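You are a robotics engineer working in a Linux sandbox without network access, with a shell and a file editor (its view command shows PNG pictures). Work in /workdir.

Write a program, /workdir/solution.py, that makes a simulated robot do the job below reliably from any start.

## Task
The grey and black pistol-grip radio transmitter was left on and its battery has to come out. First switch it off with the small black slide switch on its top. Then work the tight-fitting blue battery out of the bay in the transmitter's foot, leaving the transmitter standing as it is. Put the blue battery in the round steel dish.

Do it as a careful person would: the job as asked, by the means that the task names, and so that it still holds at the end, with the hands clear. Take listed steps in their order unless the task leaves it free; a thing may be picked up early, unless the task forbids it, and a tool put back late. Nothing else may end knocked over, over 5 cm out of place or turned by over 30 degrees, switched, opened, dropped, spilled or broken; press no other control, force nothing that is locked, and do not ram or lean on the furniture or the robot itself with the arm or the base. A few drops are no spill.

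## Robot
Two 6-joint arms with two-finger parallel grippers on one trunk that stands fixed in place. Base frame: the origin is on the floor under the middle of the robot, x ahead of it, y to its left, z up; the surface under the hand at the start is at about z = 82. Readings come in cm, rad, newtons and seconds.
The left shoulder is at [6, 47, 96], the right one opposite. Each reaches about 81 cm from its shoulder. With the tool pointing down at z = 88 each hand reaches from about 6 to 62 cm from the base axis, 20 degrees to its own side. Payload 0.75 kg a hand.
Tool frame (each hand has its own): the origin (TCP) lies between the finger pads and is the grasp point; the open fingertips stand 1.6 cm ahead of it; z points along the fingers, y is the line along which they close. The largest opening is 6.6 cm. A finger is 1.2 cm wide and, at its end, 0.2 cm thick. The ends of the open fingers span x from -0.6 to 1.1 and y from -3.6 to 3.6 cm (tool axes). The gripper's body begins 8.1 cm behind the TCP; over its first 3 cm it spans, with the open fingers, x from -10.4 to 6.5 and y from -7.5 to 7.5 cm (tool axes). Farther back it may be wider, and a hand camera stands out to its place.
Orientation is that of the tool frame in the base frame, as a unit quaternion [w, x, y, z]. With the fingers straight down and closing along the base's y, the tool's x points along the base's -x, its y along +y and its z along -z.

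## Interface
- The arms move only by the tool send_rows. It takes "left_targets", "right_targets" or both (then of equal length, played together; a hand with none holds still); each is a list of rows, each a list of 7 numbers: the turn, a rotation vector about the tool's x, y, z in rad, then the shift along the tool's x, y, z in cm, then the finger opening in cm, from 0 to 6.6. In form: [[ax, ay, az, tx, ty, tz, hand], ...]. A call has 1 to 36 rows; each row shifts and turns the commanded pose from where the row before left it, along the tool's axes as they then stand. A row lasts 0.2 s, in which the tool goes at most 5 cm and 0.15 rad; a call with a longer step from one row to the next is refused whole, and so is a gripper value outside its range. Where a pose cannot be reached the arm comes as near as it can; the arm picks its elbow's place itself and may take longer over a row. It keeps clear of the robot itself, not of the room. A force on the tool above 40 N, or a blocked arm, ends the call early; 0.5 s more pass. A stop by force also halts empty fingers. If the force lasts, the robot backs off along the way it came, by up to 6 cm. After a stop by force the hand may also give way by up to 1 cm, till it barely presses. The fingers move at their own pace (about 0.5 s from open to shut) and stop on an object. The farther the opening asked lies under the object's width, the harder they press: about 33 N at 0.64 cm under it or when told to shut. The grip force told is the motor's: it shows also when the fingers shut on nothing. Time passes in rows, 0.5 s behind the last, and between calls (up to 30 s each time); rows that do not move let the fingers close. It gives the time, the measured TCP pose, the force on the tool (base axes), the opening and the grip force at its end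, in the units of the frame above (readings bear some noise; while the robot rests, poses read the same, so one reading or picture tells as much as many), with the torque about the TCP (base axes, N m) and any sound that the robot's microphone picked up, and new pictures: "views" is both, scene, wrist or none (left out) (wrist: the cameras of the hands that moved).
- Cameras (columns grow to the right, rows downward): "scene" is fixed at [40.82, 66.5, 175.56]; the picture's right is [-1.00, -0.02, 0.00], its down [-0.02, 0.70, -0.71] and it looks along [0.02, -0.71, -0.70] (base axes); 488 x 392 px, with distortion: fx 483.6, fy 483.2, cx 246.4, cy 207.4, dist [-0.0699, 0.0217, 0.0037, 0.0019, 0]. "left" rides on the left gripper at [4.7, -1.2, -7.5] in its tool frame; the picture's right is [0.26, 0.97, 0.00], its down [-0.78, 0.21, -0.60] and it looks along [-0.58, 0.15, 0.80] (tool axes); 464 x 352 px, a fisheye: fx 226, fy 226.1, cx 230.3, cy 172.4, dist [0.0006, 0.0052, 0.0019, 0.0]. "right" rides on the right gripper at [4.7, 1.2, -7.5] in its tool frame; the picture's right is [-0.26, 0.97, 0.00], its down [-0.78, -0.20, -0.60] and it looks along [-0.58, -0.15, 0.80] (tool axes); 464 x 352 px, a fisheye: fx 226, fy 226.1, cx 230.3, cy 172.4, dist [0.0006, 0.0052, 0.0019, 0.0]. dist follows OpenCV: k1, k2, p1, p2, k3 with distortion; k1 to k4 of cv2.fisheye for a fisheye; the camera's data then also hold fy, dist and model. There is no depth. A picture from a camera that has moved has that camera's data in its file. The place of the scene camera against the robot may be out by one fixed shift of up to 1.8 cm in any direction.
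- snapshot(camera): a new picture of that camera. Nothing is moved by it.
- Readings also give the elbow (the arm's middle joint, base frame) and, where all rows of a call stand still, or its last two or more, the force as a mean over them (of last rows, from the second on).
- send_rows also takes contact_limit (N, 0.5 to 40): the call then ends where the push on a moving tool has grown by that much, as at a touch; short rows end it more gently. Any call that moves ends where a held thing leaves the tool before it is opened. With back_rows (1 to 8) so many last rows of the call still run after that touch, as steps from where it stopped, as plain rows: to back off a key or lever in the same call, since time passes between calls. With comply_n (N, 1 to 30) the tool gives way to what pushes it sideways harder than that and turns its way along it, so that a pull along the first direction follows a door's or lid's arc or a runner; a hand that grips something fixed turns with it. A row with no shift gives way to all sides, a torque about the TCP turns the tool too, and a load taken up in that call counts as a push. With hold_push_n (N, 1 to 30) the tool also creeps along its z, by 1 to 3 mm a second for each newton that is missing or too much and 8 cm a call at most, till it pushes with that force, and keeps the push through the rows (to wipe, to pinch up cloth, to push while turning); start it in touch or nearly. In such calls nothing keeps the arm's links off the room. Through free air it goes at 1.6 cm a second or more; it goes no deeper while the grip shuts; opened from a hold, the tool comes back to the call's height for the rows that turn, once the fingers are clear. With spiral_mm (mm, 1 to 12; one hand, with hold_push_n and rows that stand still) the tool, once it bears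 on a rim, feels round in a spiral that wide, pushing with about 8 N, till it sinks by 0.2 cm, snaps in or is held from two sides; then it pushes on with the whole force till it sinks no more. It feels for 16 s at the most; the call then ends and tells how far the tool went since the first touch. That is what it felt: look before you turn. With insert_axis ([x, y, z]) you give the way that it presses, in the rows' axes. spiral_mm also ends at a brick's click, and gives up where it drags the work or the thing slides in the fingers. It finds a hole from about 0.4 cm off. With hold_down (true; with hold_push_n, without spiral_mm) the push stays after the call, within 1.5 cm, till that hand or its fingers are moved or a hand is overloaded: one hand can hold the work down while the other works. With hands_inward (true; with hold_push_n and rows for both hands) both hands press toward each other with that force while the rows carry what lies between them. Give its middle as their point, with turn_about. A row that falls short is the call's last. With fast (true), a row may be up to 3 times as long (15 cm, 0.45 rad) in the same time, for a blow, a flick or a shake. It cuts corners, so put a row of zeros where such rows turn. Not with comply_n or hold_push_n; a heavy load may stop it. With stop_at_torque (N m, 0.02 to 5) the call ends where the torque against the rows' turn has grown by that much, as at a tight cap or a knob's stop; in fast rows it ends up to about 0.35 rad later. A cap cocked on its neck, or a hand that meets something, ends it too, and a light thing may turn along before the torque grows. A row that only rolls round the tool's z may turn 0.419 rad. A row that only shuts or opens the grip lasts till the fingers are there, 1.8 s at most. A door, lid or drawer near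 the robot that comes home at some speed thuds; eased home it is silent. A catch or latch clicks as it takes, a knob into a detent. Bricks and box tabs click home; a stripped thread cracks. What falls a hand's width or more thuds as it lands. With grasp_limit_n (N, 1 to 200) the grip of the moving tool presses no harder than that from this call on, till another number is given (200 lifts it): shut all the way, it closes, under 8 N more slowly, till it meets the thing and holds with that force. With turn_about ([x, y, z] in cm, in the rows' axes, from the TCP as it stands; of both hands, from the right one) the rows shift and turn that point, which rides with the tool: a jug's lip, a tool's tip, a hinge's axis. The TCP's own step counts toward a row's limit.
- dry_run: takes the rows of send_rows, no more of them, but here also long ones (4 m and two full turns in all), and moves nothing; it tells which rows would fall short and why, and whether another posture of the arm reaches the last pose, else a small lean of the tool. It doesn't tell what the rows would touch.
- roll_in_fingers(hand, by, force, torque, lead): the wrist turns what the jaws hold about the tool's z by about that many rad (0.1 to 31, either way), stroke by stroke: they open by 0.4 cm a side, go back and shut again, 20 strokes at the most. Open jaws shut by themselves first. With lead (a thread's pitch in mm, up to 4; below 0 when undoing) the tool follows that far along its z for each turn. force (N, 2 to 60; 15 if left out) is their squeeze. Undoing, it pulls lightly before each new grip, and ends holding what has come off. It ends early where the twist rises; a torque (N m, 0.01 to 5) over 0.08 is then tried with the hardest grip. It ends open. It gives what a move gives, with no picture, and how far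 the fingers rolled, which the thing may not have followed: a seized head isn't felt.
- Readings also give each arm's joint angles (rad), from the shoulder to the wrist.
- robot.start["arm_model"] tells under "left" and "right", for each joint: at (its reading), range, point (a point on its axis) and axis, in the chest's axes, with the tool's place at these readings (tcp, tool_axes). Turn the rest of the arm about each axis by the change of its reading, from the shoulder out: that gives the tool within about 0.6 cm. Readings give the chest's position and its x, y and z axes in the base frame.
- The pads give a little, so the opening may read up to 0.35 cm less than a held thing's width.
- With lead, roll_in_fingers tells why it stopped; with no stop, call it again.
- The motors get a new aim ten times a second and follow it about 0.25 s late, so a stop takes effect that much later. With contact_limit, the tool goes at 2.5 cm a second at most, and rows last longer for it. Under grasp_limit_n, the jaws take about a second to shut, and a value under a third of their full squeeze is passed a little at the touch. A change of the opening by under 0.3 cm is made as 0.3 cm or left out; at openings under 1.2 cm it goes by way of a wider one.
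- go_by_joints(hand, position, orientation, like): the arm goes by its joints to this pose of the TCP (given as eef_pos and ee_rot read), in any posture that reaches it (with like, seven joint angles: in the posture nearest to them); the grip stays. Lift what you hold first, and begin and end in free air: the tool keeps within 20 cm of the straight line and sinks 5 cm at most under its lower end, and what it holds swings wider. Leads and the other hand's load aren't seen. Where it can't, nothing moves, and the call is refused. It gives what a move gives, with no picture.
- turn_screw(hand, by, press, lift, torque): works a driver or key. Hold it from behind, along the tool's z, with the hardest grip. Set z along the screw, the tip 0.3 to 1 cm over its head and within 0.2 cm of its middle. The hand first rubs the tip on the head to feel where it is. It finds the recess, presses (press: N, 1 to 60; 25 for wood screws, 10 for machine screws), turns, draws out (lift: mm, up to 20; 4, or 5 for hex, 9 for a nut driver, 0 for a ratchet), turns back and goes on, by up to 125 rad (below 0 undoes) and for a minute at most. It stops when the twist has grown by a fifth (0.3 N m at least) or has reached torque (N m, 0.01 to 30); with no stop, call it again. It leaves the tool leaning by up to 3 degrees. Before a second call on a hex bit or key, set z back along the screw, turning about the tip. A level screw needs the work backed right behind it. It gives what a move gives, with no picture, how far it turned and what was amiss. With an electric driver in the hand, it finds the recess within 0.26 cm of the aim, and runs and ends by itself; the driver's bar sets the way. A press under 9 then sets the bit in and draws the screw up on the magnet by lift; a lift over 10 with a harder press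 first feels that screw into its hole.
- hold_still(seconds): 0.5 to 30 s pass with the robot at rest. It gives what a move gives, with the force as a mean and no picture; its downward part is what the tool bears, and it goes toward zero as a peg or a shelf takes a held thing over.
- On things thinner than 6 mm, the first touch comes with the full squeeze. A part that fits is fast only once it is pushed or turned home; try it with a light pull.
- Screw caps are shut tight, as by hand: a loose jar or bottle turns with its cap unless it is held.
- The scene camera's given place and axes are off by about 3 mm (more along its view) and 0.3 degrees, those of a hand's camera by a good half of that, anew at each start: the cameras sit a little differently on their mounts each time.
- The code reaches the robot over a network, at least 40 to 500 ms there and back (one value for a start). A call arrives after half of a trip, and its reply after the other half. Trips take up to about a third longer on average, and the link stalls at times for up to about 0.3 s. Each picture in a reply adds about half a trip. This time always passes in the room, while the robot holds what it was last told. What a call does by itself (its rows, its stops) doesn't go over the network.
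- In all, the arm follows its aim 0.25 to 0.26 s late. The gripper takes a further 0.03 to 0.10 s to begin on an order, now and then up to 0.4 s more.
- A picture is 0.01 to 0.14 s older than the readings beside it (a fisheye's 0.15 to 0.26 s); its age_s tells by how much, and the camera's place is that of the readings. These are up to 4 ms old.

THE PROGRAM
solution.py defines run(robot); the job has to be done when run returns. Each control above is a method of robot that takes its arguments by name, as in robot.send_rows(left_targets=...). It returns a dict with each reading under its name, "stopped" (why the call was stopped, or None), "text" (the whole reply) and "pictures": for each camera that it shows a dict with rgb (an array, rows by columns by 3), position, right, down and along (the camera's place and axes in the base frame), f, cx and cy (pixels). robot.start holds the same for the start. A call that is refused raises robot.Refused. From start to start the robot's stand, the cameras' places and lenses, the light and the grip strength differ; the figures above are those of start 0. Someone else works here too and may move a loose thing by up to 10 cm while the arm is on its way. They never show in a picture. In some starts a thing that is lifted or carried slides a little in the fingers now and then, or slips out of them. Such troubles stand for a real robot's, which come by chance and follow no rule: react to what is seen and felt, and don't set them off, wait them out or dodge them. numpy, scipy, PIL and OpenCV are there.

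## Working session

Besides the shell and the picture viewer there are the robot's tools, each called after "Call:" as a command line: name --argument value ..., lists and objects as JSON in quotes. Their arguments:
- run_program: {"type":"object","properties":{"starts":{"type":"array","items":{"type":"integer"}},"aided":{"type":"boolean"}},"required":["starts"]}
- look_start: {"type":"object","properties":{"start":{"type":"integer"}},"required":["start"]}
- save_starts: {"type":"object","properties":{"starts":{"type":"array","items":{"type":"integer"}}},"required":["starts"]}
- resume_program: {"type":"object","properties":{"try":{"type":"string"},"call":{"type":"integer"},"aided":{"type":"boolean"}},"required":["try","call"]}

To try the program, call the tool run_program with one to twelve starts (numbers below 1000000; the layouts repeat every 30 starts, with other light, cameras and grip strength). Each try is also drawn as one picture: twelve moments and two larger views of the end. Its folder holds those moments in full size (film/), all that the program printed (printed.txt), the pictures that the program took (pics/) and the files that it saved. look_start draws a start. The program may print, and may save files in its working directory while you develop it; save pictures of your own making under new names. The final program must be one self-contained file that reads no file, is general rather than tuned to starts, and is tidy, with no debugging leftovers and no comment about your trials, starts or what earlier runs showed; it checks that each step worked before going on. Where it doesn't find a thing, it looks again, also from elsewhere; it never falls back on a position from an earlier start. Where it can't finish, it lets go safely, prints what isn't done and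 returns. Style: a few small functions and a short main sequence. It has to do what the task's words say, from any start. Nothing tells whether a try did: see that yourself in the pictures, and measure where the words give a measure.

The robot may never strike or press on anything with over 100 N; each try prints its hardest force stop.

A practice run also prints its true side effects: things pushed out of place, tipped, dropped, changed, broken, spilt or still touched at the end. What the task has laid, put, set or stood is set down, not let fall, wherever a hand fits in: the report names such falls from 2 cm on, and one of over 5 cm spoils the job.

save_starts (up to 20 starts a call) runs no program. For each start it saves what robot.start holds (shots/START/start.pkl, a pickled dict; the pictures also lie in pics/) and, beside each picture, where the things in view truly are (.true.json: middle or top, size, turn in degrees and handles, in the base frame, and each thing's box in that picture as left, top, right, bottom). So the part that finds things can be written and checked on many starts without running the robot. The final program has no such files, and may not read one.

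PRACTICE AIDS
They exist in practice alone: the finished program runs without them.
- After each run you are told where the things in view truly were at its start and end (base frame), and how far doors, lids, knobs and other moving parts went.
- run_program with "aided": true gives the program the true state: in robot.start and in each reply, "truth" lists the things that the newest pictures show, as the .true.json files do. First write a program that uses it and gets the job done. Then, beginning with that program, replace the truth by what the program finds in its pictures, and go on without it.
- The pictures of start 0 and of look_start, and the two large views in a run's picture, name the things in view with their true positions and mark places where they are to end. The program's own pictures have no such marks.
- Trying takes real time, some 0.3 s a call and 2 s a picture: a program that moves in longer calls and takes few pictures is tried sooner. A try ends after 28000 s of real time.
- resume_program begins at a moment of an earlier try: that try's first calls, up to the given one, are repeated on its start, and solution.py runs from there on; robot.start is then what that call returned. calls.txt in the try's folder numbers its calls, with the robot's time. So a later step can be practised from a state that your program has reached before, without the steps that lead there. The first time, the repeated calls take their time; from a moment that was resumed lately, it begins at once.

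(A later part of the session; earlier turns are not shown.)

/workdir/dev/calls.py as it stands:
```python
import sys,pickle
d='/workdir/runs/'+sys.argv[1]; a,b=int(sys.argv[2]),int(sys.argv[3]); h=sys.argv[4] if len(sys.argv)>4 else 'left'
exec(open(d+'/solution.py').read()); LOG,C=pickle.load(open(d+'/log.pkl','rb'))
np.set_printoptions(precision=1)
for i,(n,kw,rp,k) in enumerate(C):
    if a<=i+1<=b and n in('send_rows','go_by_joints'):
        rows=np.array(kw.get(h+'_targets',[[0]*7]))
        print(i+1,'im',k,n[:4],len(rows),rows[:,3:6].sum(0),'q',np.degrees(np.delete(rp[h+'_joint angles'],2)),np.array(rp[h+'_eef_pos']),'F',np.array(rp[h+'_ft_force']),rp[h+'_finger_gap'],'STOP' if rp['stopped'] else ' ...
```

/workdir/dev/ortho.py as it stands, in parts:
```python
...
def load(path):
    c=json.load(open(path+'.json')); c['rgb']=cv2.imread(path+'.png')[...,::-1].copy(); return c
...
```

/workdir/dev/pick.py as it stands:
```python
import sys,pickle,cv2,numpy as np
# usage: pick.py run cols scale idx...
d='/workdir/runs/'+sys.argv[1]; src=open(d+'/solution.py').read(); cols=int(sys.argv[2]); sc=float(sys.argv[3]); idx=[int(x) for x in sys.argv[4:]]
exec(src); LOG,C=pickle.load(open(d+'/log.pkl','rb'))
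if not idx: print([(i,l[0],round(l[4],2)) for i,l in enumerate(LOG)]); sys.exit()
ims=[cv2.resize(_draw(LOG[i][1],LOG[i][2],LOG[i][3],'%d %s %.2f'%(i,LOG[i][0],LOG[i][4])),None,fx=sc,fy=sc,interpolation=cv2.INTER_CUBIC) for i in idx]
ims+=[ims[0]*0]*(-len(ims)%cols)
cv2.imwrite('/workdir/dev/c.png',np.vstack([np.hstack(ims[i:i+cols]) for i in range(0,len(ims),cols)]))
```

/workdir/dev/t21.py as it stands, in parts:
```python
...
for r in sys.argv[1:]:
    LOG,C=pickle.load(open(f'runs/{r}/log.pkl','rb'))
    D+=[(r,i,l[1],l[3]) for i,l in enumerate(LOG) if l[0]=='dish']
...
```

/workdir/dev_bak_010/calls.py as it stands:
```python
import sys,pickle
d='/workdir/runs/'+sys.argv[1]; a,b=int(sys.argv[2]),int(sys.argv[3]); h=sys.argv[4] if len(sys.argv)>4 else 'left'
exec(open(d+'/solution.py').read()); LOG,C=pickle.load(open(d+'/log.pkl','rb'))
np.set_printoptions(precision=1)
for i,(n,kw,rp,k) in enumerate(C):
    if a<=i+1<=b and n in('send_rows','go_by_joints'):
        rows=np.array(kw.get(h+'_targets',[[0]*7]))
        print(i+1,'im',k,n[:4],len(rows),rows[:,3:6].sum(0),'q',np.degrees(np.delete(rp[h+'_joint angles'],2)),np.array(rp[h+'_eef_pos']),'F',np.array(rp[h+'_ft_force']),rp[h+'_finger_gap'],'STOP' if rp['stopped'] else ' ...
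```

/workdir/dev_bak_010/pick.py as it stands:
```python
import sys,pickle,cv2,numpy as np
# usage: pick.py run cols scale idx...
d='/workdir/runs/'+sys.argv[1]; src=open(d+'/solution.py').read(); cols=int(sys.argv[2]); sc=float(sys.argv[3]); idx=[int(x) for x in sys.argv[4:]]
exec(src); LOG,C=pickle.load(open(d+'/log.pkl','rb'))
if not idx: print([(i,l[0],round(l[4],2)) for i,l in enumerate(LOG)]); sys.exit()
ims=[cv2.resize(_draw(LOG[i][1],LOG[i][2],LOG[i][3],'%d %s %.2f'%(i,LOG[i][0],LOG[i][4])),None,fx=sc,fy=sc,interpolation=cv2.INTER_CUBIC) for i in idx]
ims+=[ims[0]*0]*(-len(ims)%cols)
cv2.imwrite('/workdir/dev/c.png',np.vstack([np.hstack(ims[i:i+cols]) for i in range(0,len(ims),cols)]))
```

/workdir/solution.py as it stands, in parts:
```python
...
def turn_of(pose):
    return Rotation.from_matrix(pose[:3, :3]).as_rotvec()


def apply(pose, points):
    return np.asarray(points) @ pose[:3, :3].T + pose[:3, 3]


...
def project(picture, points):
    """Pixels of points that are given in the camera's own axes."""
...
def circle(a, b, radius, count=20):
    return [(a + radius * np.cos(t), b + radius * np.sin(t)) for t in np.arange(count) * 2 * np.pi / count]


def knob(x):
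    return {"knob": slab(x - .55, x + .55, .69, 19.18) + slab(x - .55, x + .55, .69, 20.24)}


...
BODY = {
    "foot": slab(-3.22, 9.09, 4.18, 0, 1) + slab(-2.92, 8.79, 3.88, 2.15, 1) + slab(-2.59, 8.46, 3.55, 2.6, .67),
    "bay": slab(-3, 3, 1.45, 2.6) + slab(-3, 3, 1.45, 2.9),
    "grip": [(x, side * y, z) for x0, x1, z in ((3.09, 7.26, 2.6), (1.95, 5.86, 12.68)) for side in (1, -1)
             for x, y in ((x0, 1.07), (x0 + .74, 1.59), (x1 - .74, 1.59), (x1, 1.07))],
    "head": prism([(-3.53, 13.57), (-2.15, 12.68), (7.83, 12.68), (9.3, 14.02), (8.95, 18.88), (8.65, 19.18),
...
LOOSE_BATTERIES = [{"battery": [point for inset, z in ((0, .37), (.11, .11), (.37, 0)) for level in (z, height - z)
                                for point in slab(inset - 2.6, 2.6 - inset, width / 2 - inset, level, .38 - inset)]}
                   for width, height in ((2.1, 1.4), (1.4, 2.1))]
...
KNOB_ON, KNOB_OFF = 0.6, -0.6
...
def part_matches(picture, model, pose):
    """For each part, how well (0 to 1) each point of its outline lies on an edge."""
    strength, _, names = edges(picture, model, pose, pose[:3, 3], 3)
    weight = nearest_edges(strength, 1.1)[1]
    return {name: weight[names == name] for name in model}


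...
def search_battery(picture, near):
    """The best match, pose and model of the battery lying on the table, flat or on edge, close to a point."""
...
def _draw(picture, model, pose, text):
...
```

```bash
cd /workdir && cat runs/011_start17/detail.txt | head -24; echo; sed -n 9,40p runs/011_start18/detail.txt | cut -c1-220; python3 dev/calls.py 011_start18 88 100; grep -h "knob\|pinch\|skew\|T down" runs/011_*/detail.txt | sed 's/.*f0\.[0-9]*\/[0-9.]*//; s/.*T down//' | paste - - - - | cut -c1-200
```

```text
0:f0.77 1:r0.79/1.5 2:f0.74/0.2   at [ 0.09  0.06 -0.17] [ 0. -0. -0.]
3:f0.66/0.1   at [0.14 0.15 0.  ] [1. 0. 0.]
4:f0.60/0.1   at [0.09 0.04 0.01] [-1. -1. -1.]
5:f0.65 6:r0.77/2.2 7:f0.69/0.3   at [-0.05 -0.04 -0.54] [ 0. -0. -1.]
8:f0.68/0.3 9:f0.67/0.2   at [-0.03 -0.15  0.15] [1. 0. 0.]
10:f0.67/0.2   at [0.17 0.   0.06] [-0.  0. -0.]
11:f0.67/0.1   at [ 0.11  0.09 -0.08] [ 0. -0.  0.]
  pinch gap 3.71 True
12:f0.67/0.6   knob [8. 9. 6. 9. 9. 9. 4.]
  T trouble  switch[0.0] mitter[[50.2, -5.0, 95.1], 0.0, 0] attery[[47.3, -5.0, 85.3], 0.0, 0]
14:r0.77/2.2 15:f0.68/0.4   at [-0.25  0.18 -0.42] [ 0. -0.  0.]
16:f0.68/0.2   at [ 0.06  0.01 -0.09] [ 0.  0. -1.]
17:f0.65/0.2 18:f0.66/0.1 19:f0.66/0.0   at [-0.01 -0.01  0.01] [ 0.  1. -0.]
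20:f0.67/0.1   at [ 0.03 -0.02 -0.01] [-0.  1. -0.]
  pinch gap 3.64 False
21:f0.68/0.1   knob [15. 12.  7.  7.  8.  7. 10.]
22:r0.77/0.5   skew 0
23:f0.73/0.5   at [0.35 0.07 0.26] [ 0. -0. -1.]
24:f0.66/0.3   at [ 0.15 -0.2  -0.03] [-0. -0.  1.]
25:f0.60/0.1   at [-0.04 -0.25  0.03] [ 0. -0. -0.]
26:f0.61/0.3   at [0.16 0.13 0.12] [0. 0. 0.]
  take gap 1.97
27:f0.68/0.2   lift [-0.04 -0.   -0.04] [-0. -0.  1.] 1.97
28:f0.68/0.2   lift [ 0.13 -0.01  0.42] [-0.  1.  1.] 1.97

11:f0.66/0.1   knob [19. 11.  7.  9. 11. 10. 13.]
12:r0.77/1.9   skew -2
13:f0.75/0.1   at [-0.05 -0.13 -0.03] [-0.  0. -0.]
14:f0.65/0.2   at [ 0.17 -0.1  -0.11] [-0. -1.  0.]
15:f0.59/0.1   at [ 0.09 -0.05 -0.02] [ 0. -0. -0.]
16:f0.62/0.2 17:f0.57/0.4   at [-0.28 -0.05  0.03] [-0.  2. -0.]
  take gap 1.99
18:f0.72/0.3   lift [-0.08 -0.03 -0.11] [-0.  0.  0.] 1.99
19:f0.66/0.3   lift [ 0.04 -0.05  0.55] [-0.  1.  0.] 1.99
20:f0.66/0.1   lift [-0.02 -0.04  1.03] [0. 1. 1.] 1.99
21:f0.74/0.2 22:f0.79/0.2   T trouble  switch[0.0] mitter[[55.0, -4.8, 95.1], 0.0, 0] attery[[43.1, -0.5, 82.7], -3.0, 0]
24:r0.72/2.0   skew -2
25:f0.69/0.2   at [ 0.1  -0.04 -0.15] [-0. -0.  0.]
26:f0.59/0.2   at [ 0.19  0.06 -0.27] [0. 0. 0.]
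27:f0.57/0.1   at [ 0.17 -0.05 -0.03] [ 0.  0. -0.]
28:f0.60/0.1 29:f0.56/0.2 30:f0.56/0.1   at [-0.16 -0.19  0.1 ] [ 1.  3. -0.]
  take gap 0.0
  T trouble  switch[0.0] mitter[[55.0, -4.8, 95.1], 0.0, 0] attery[[43.1, -0.5, 82.7], -3.0, 0]
32:r0.72/2.0   skew -2
33:f0.70/0.2   at [-0.19 -0.11 -0.26] [-0. -0.  0.]
34:f0.60/0.2   at [ 0.11  0.13 -0.08] [-0. -0. -0.]
35:f0.56/0.1   at [ 0.07  0.09 -0.13] [-0.  1. -0.]
36:f0.55/0.1   at [ 0.12 -0.05  0.05] [ 0. -0.  0.]
  take gap 0.0
  T trouble  switch[0.0] mitter[[55.0, -4.8, 95.1], 0.0, 0] attery[[43.1, -0.5, 82.7], -3.0, 0]
38:r0.72/2.0   skew -2
39:f0.70/0.2   at [ 0.1  -0.18  0.19] [-0. -0. -0.]
40:f0.60/0.1   at [ 0.23 -0.15  0.01] [-0. -1. -0.]
41:f0.57/0.1 42:f0.56/0.1   at [-0.09  0.03 -0.05] [-0.  0.  0.]
43:f0.59/0.3   at [ 0.01  0.01 -0.11] [-0. -2. -0.]
  take gap 0.0
  T trouble  switch[-0.0] mitter[[55.0, -4.8, 95.1], 0.0, 0] attery[[43.1, -0.5, 82.7], -3.0, 0]
88 im 20 send 3 [-0.5  0.  -0.3] q [ 61.8  61.9  44.5 -69.1  56.   93.5] [51.4 -4.8 87.6] F [ 15.1 -27.7  -9. ] 1.99  
91 im 21 send 5 [ 1.  -0.1 -3.8] q [ 65.5  56.3  54.8 -72.9  58.2 101.8] [47.4 -4.8 88.5] F [ 13.3 -25.5  -7.9] 1.99  
94 im 22 send 5 [ 1.8 -0.  -3.9] q [ 68.6  52.4  57.8 -64.8  61.   98.7] [43.4 -5.  88.9] F [ 11.3 -24.6  -7.3] 1.99  
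97 im 23 send 8 [ 0.4  7.3 -0.8] q [ 67.1  39.6  82.5 -72.4  55.6 111.9] [42.2  1.5 89.1] F [-0.1  2.7  0.3] 0.0 STOP 
99 im 24 send 3 [ 0.  0. -0.] q [ 67.1  39.6  82.5 -72.4  55.6 111.9] [42.2  1.5 89.1] F [-0.8  1.   0.1] 3.81  
100 im 24 send 7 [ 0.2  0.1 -9.1] q [ 75.9  32.1  88.4 -67.9  63.7 111.9] [34.5  1.5 92.8] F [  5.  -16.5  -5.4] 3.81  
  pinch gap 3.64 True	   knob [19. 12.  9. 10. 11. 12. 15.]	12:r0.78/1.4   skew 0	  switch[0.0] mitter[[50.0, 0.1, 95.1], 0.0, 0] attery[[47.0, 17.9, 83.6], -3.0, 11]
  pinch gap 3.56 True	   knob [15.  9.  5.  6.  7.  8. 11.]	14:r0.66/3.0   skew 0	  switch[0.0] mitter[[49.6, -5.1, 95.2], 1.0, 1] attery[[46.6, 13.1, 83.8], -6.0, 16]
  pinch gap 3.56 True	   knob [19. 10.  9.  8.  9. 10. 13.]	13:r0.75/0.8   skew -4	  switch[-0.0] mitter[[55.1, -4.7, 95.1], 1.0, 0] attery[[52.1, 12.9, 83.4], -4.0, 7]
  pinch gap 3.58 True	   knob [18. 10.  7.  6.  6.  9. 11.]	12:r0.72/0.3   skew 0	  switch[-0.0] mitter[[50.1, 0.0, 95.1], 1.0, 0] attery[[46.7, 18.1, 83.7], 1.0, 14]
  pinch gap 3.71 True	   knob [8. 9. 6. 9. 9. 9. 4.]	  pinch gap 3.64 False	   knob [15. 12.  7.  7.  8.  7. 10.]
22:r0.77/0.5   skew 0	  switch[0.0] mitter[[50.2, -4.9, 95.1], 1.0, 0] attery[[47.1, 13.1, 83.6], -3.0, 12]	  pinch gap 3.64 True	   knob [19. 11.  7.  9. 11. 10. 13.]
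12:r0.77/1.9   skew -2	24:r0.72/2.0   skew -2	32:r0.72/2.0   skew -2	38:r0.72/2.0   skew -2
  pinch gap 3.69 True	   knob [18.  8.  7.  7.  9.  7. 11.]	13:r0.76/1.8   skew 0	  switch[-0.0] mitter[[50.2, -0.2, 95.2], 0.0, 1] attery[[46.9, 18.1, 83.7], -1.0, 15]
  pinch gap 3.57 True	   knob [12.  8.  4.  4.  6.  5.  7.]	14:r0.74/2.0   skew -4	  switch[0.0] mitter[[54.9, -5.1, 95.1], 0.0, 0] attery[[52.1, 13.4, 83.6], 2.0, 12]
  pinch gap 3.6 True	   knob [15. 10.  5.  7.  8.  9. 10.]	14:r0.78/1.6   skew 0	  switch[-0.0] mitter[[49.8, 0.2, 95.1], 1.0, 0] attery[[47.0, 17.8, 83.7], 0.0, 13]
  pinch gap 3.69 True	   knob [18. 10.  8.  6.  8.  9. 12.]	15:r0.69/3.1   skew -6	  switch[0.0] mitter[[54.8, -4.9, 95.1], 1.0, 0] attery[[52.1, 13.3, 83.6], 5.0, 12]
```

```bash
cd /workdir && python3 dev/pick.py 011_start18 1 1 | tr -d '\n' | tail -c 330; cat > dev/t24.py <<'E'
import pickle,sys,glob,time
exec(open('solution.py').read())
ims=[]
for r in ('011_start18','011_start3','011_start14','011_start17'):
    LOG,C=pickle.load(open(f'runs/{r}/log.pkl','rb'))
    for l in [l for l in LOG if l[0] in('survey','end')][-3:]:
        t=time.time(); m,p,M=search_battery(l[1],np.array([45,5,82.])); print(r,l[0],round(m,2),None if p is None else (p[:3,3],np.degrees(turn_of(p)).round(),LOOSE_BATTERIES.index(M)),round(time.time()-t,1))
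        ims.append(_draw(l[1],M,p,'%s %.2f'%(r,m)))
ims+=[ims[0]*0]*(-len(ims)%4)
cv2.imwrite('dev/c.png',np.vstack([np.hstack(ims[i:i+4]) for i in range(0,len(ims),4)]))
for f in sorted(glob.glob('runs/011*/log.pkl')):
    LOG,C=pickle.load(open(f,'rb')); k=[i for i,l in enumerate(LOG) if l[0]=='rough'][1]
    print(f[9:-8],*[np.array([part_matches(l[1],BODY|knob(x),l[3])['knob'].sum() for x in np.linspace(KNOB_OFF,KNOB_ON,7)]).round() for l in LOG[k+2:k+3]])
E
python3 dev/t24.py
```

```text
', np.float64(0.55)), (37, 'trouble', 0), (38, 'rough', np.float64(0.72)), (39, 'fine', np.float64(0.7)), (40, 'fine', np.float64(0.6)), (41, 'fine', np.float64(0.57)), (42, 'fine', np.float64(0.56)), (43, 'fine', np.float64(0.59)), (44, 'trouble', 0), (45, 'trouble', 0), (46, 'trouble', 0), (47, 'survey', 0), (48, 'survey', 0)]011_start18 survey 0.68 (array([43.13, -0.69, 82.2 ]), array([ 0., -0., -2.]), 0) 0.9
011_start18 survey 0.55 (array([42.77, -1.8 , 82.23]), array([ 0., -0., -2.]), 0) 0.8
011_start3 end 0.41 (array([55.3 , 14.35, 82.69]), array([0., 0., 0.]), 0) 1.0
011_start3 survey 0.21 (array([53.67, 15.56, 82.07]), array([-0.,  0., -3.]), 1) 0.6
011_start3 survey 0.26 (array([52.02, 12.51, 82.24]), array([-0., -0.,  2.]), 1) 0.6
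011_start14 end 0.53 (array([46.67, 11.8 , 82.21]), array([-0.,  0., -8.]), 0) 0.8
011_start14 survey 0.47 (array([47.96, 12.78, 82.11]), array([  0.,   0., 174.]), 0) 0.6
011_start14 survey 0.09 (array([45.27, 16.3 , 82.  ]), array([-0., -0., 88.]), 1) 0.6
011_start17 end 0.53 (array([48.14, 11.94, 82.62]), array([-0., -0., -7.]), 0) 0.8
011_start17 survey 0.23 (array([48.34, 14.1 , 82.09]), array([-0.,  0., -0.]), 0) 0.6
011_start17 survey 0.2 (array([48.02, 12.25, 82.34]), array([ 0., -0., -1.]), 1) 0.6
start13 [14. 12. 11.  7. 10. 12. 19.]
start14 [11.  9.  7.  7.  8.  7. 15.]
start15 [13. 10.  8.  9. 11.  9. 17.]
start16 [11.  9.  8.  7. 10.  8. 14.]
start17 [11. 10.  7.  8.  9.  8. 15.]
start18 [10. 10.  8.  7.  9.  9. 13.]
start19 [ 9.  8.  7.  5.  8.  7. 15.]
start3 [9. 8. 7. 5. 6. 6. 9.]
start4 [ 9.  9.  7.  6.  8.  8. 13.]
start9 [ 9.  7.  4.  6.  7.  6. 13.]
```

View /workdir/dev/c.png

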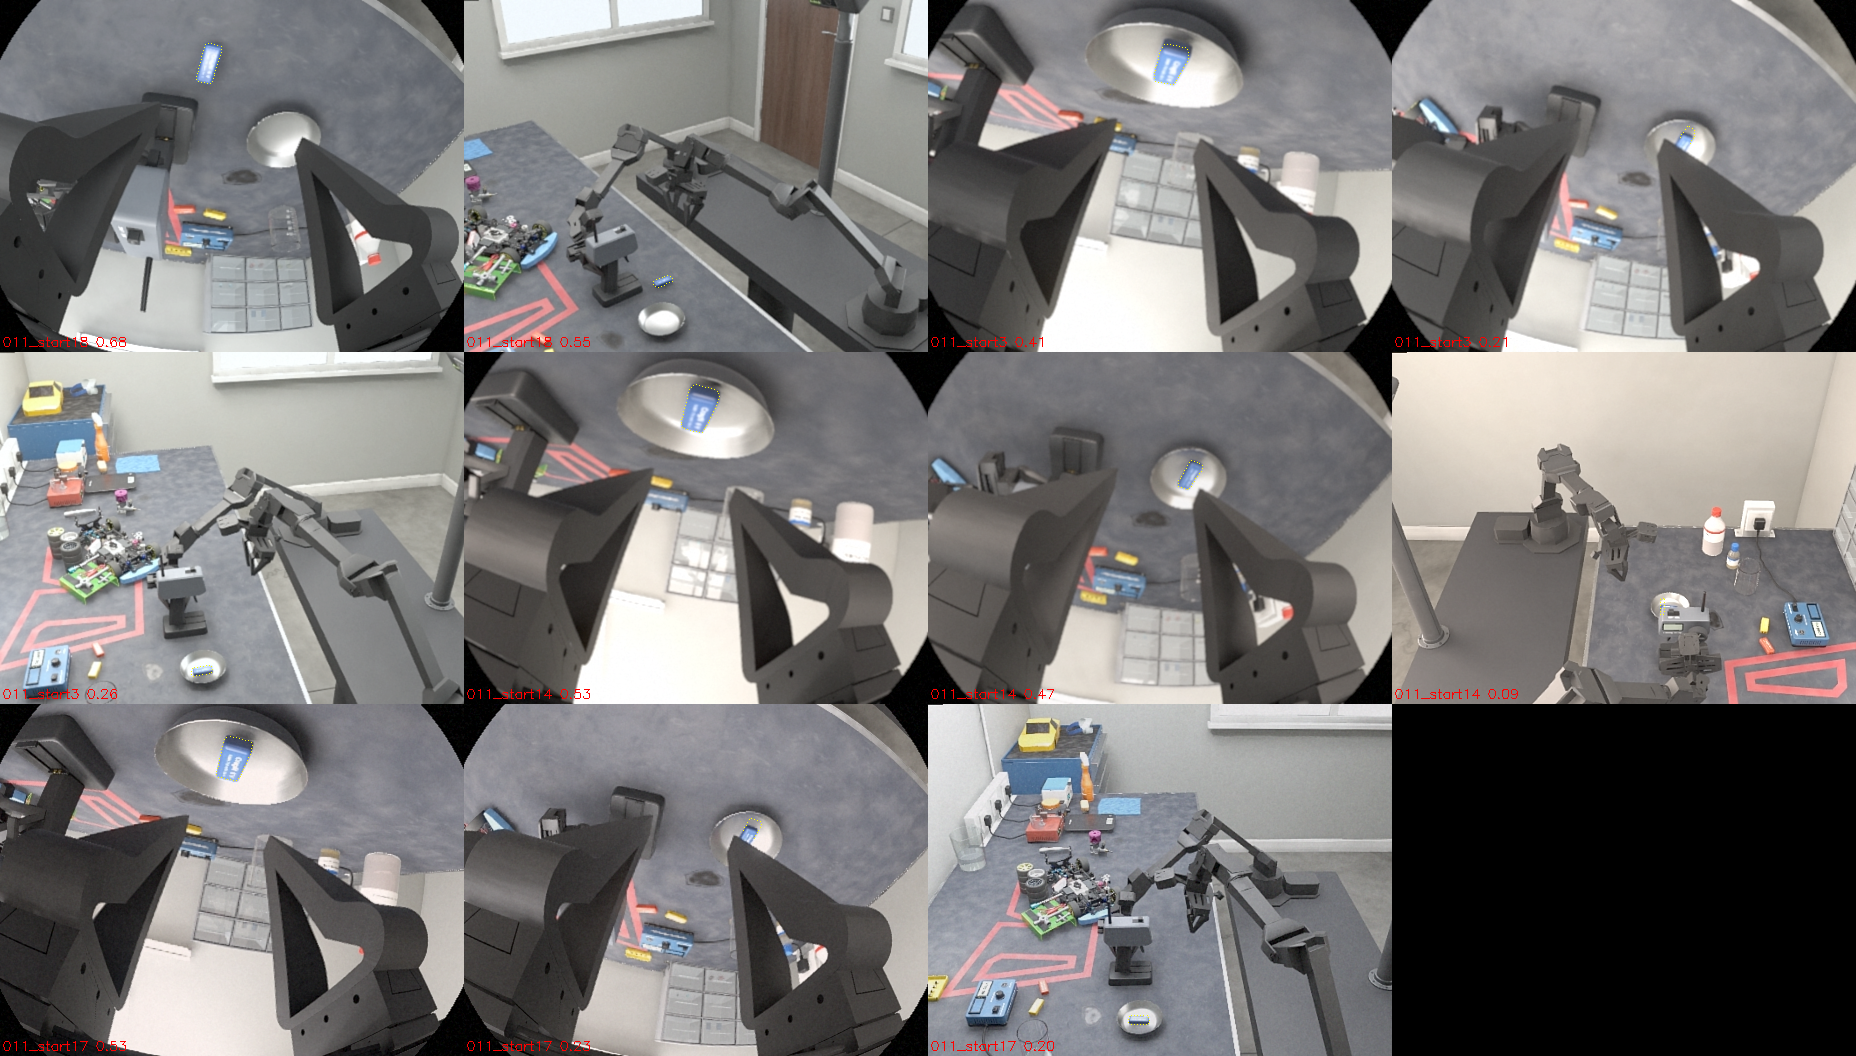

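```bash
cd /workdir && cat > dev/t25.py <<'E'
import pickle,sys,glob,time
exec(open('solution.py').read())
ims=[]
def dark(c,seen,x):
    P=apply(inv(c['pose'])@seen,[(x+dx,y,20.24) for dx in(-.2,0,.2) for y in(-.45,-.3,-.15)])
    return cv2.remap(c['rgb'].mean(2).astype(np.float32),project(c,P)[None].astype(np.float32),None,cv2.INTER_LINEAR).mean()
for f in sorted(glob.glob('runs/01[01]*/log.pkl')):
    LOG,C=pickle.load(open(f,'rb')); R=[i for i,l in enumerate(LOG) if l[0]=='rough']; k=R[1]; e=R[2]-1
    if LOG[e][0]!='fine': e-=1
    out=f[5:-8]
    for i in (k+2,e):
        l=LOG[i]; c=l[1]; out+=' | %s'%np.array([dark(c,l[3],x) for x in np.linspace(-1.2,1.2,5)]).round()
        u=project(c,apply(inv(c['pose'])@l[3],[0,0,19.7]))
        im=cv2.getRectSubPix((255*(c['rgb'][...,::-1]/255.)**.7).astype(np.uint8),(90,70),tuple(map(float,u))); im=cv2.resize(im,None,fx=2.6,fy=2.6,interpolation=cv2.INTER_CUBIC)
        for x in(-.6,.6):
            v=(project(c,apply(inv(c['pose'])@l[3],[x,-.3,20.24]))-u+[45,35])*2.6; cv2.circle(im,tuple(v.astype(int)),2,(0,255,255) if x<0 else (0,0,255),-1)
        cv2.putText(im,f[5:-8],(2,12),0,.4,(0,0,255),1); ims.append(im)
    print(out)
ims+=[ims[0]*0]*(-len(ims)%8)
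cv2.imwrite('dev/c.png',np.vstack([np.hstack(ims[i:i+8]) for i in range(0,len(ims),8)]))
E
python3 dev/t25.py
```

```text
010_start0 | [210. 211. 171. 141. 166.] | [164. 123. 143. 199. 185.]
010_start2 | [221. 226. 190. 159. 180.] | [188. 149. 168. 234. 224.]
010_start3 | [254. 255. 230. 219. 217.] | [226. 207. 211. 254. 255.]
010_start4 | [246. 250. 224. 208. 204.] | [217. 182. 186. 247. 244.]
010_start5 | [167. 173. 132. 111. 114.] | [134. 102. 122. 171. 151.]
010_start6 | [230. 232. 198. 191. 179.] | [207. 187. 184. 240. 237.]
011_start13 | [199. 206. 166. 137. 142.] | [180. 140. 151. 222. 211.]
011_start14 | [180. 189. 143. 122. 131.] | [151. 113. 138. 188. 172.]
011_start15 | [185. 196. 146. 121. 138.] | [149. 116. 124. 183. 175.]
011_start16 | [156. 158. 120.  97. 114.] | [141. 111. 123. 173. 161.]
011_start17 | [203. 206. 180. 164. 151.] | [156. 148. 209. 210. 206.]
011_start18 | [191. 206. 163. 143. 139.] | [161. 128. 143. 200. 189.]
011_start19 | [233. 237. 200. 156. 183.] | [194. 160. 180. 228. 225.]
011_start3 | [238. 243. 208. 186. 196.] | [222. 192. 216. 253. 254.]
011_start4 | [242. 246. 221. 196. 195.] | [210. 183. 197. 243. 239.]
011_start9 | [196. 204. 152. 119. 133.] | [178. 143. 159. 212. 201.]
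```

View /workdir/dev/c.png

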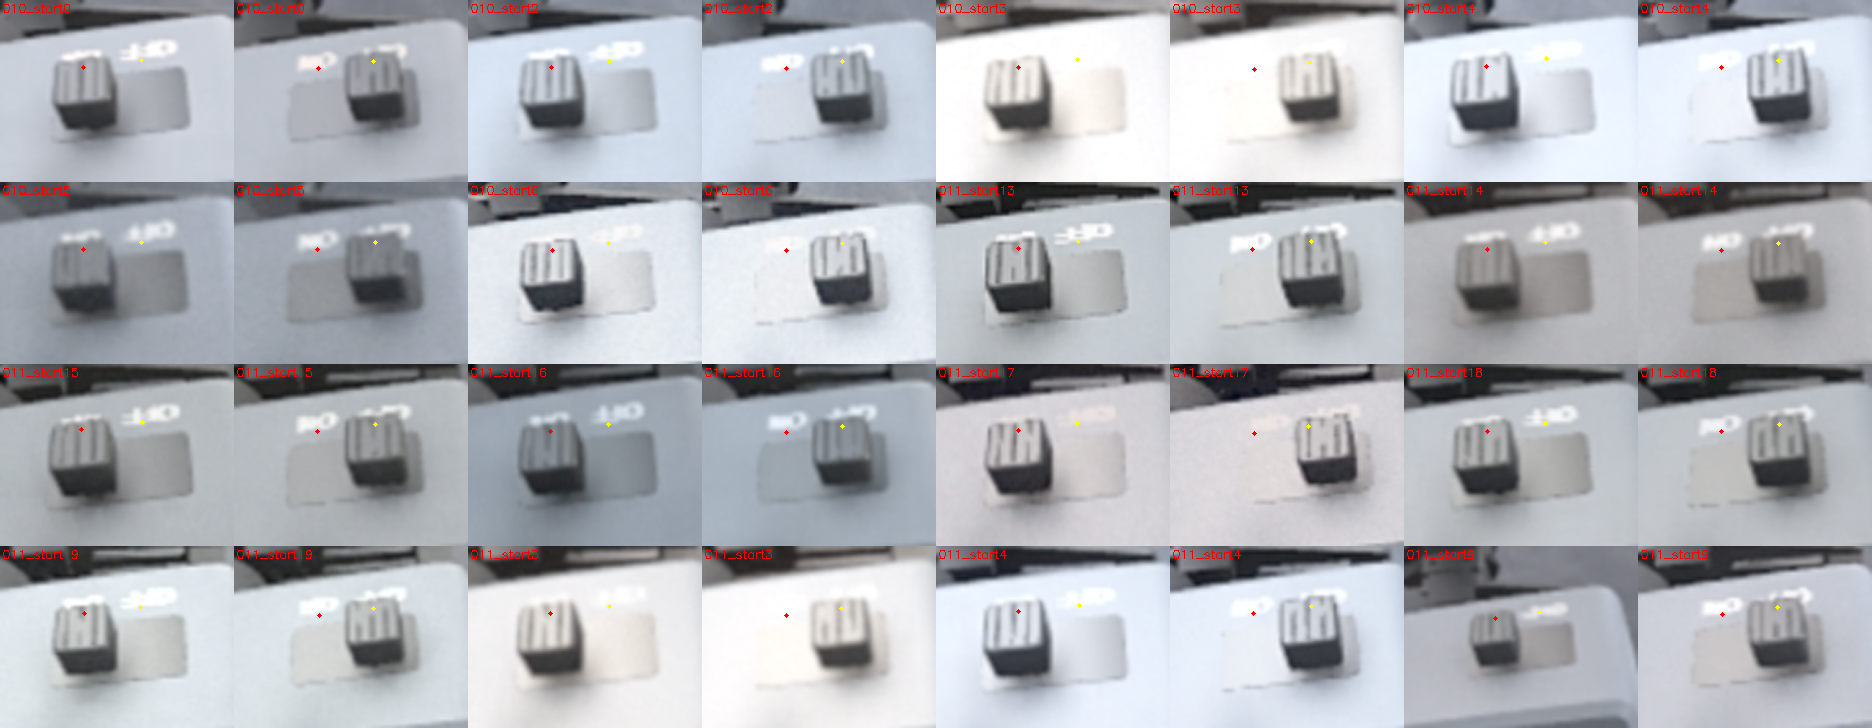

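```bash
cd /workdir && cat > dev/t25.py <<'E'
import pickle,sys,glob,time
exec(open('solution.py').read())
def knob_position(picture, seen):
    slot = np.linspace(-1.2, 1.2, 25)
    faces = [[(x + dx, .69, z) for dx in (-.4, -.2, 0, .2, .4) for z in (19.5, 19.7, 19.9)] for x in slot]
    pixels = project(picture, apply(inv(picture["pose"]) @ seen, faces)).astype(np.float32)
    v=cv2.remap(picture["rgb"], pixels, None, cv2.INTER_LINEAR).mean((1, 2))
    return slot[v.argmin()].round(1), v[[6,18]].round()
for f in sorted(glob.glob('runs/01[01]*/log.pkl')):
    LOG,C=pickle.load(open(f,'rb')); R=[i for i,l in enumerate(LOG) if l[0]=='rough']; k=R[1]; e=R[2]-1
    if LOG[e][0]!='fine': e-=1
    print(f[5:-8],*[x for i in (k+2,e) for x in knob_position(LOG[i][1],LOG[i][3])])
E
python3 dev/t25.py
```

```text
010_start0 0.5 [143.  33.] -0.6 [ 30. 154.]
010_start2 0.6 [174.  37.] -0.6 [ 34. 207.]
010_start3 0.6 [232.  44.] -0.6 [ 47. 252.]
010_start4 0.6 [211.  39.] -0.6 [ 39. 240.]
010_start5 0.6 [103.  28.] -0.6 [ 31. 120.]
010_start6 0.6 [205.  35.] -0.5 [ 36. 230.]
011_start13 0.6 [158.  26.] -0.5 [ 28. 196.]
011_start14 0.6 [114.  30.] -0.6 [ 34. 140.]
011_start15 0.6 [126.  23.] -0.6 [ 31. 148.]
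011_start16 0.6 [107.  21.] -0.6 [ 34. 138.]
011_start17 0.6 [180.  27.] -1.0 [ 78. 206.]
011_start18 0.6 [145.  26.] -0.6 [ 26. 171.]
011_start19 0.6 [179.  39.] -0.6 [ 42. 199.]
011_start3 0.6 [218.  43.] -0.6 [ 50. 250.]
011_start4 0.6 [206.  37.] -0.6 [ 36. 234.]
011_start9 0.6 [128.  34.] -0.6 [ 42. 182.]
```

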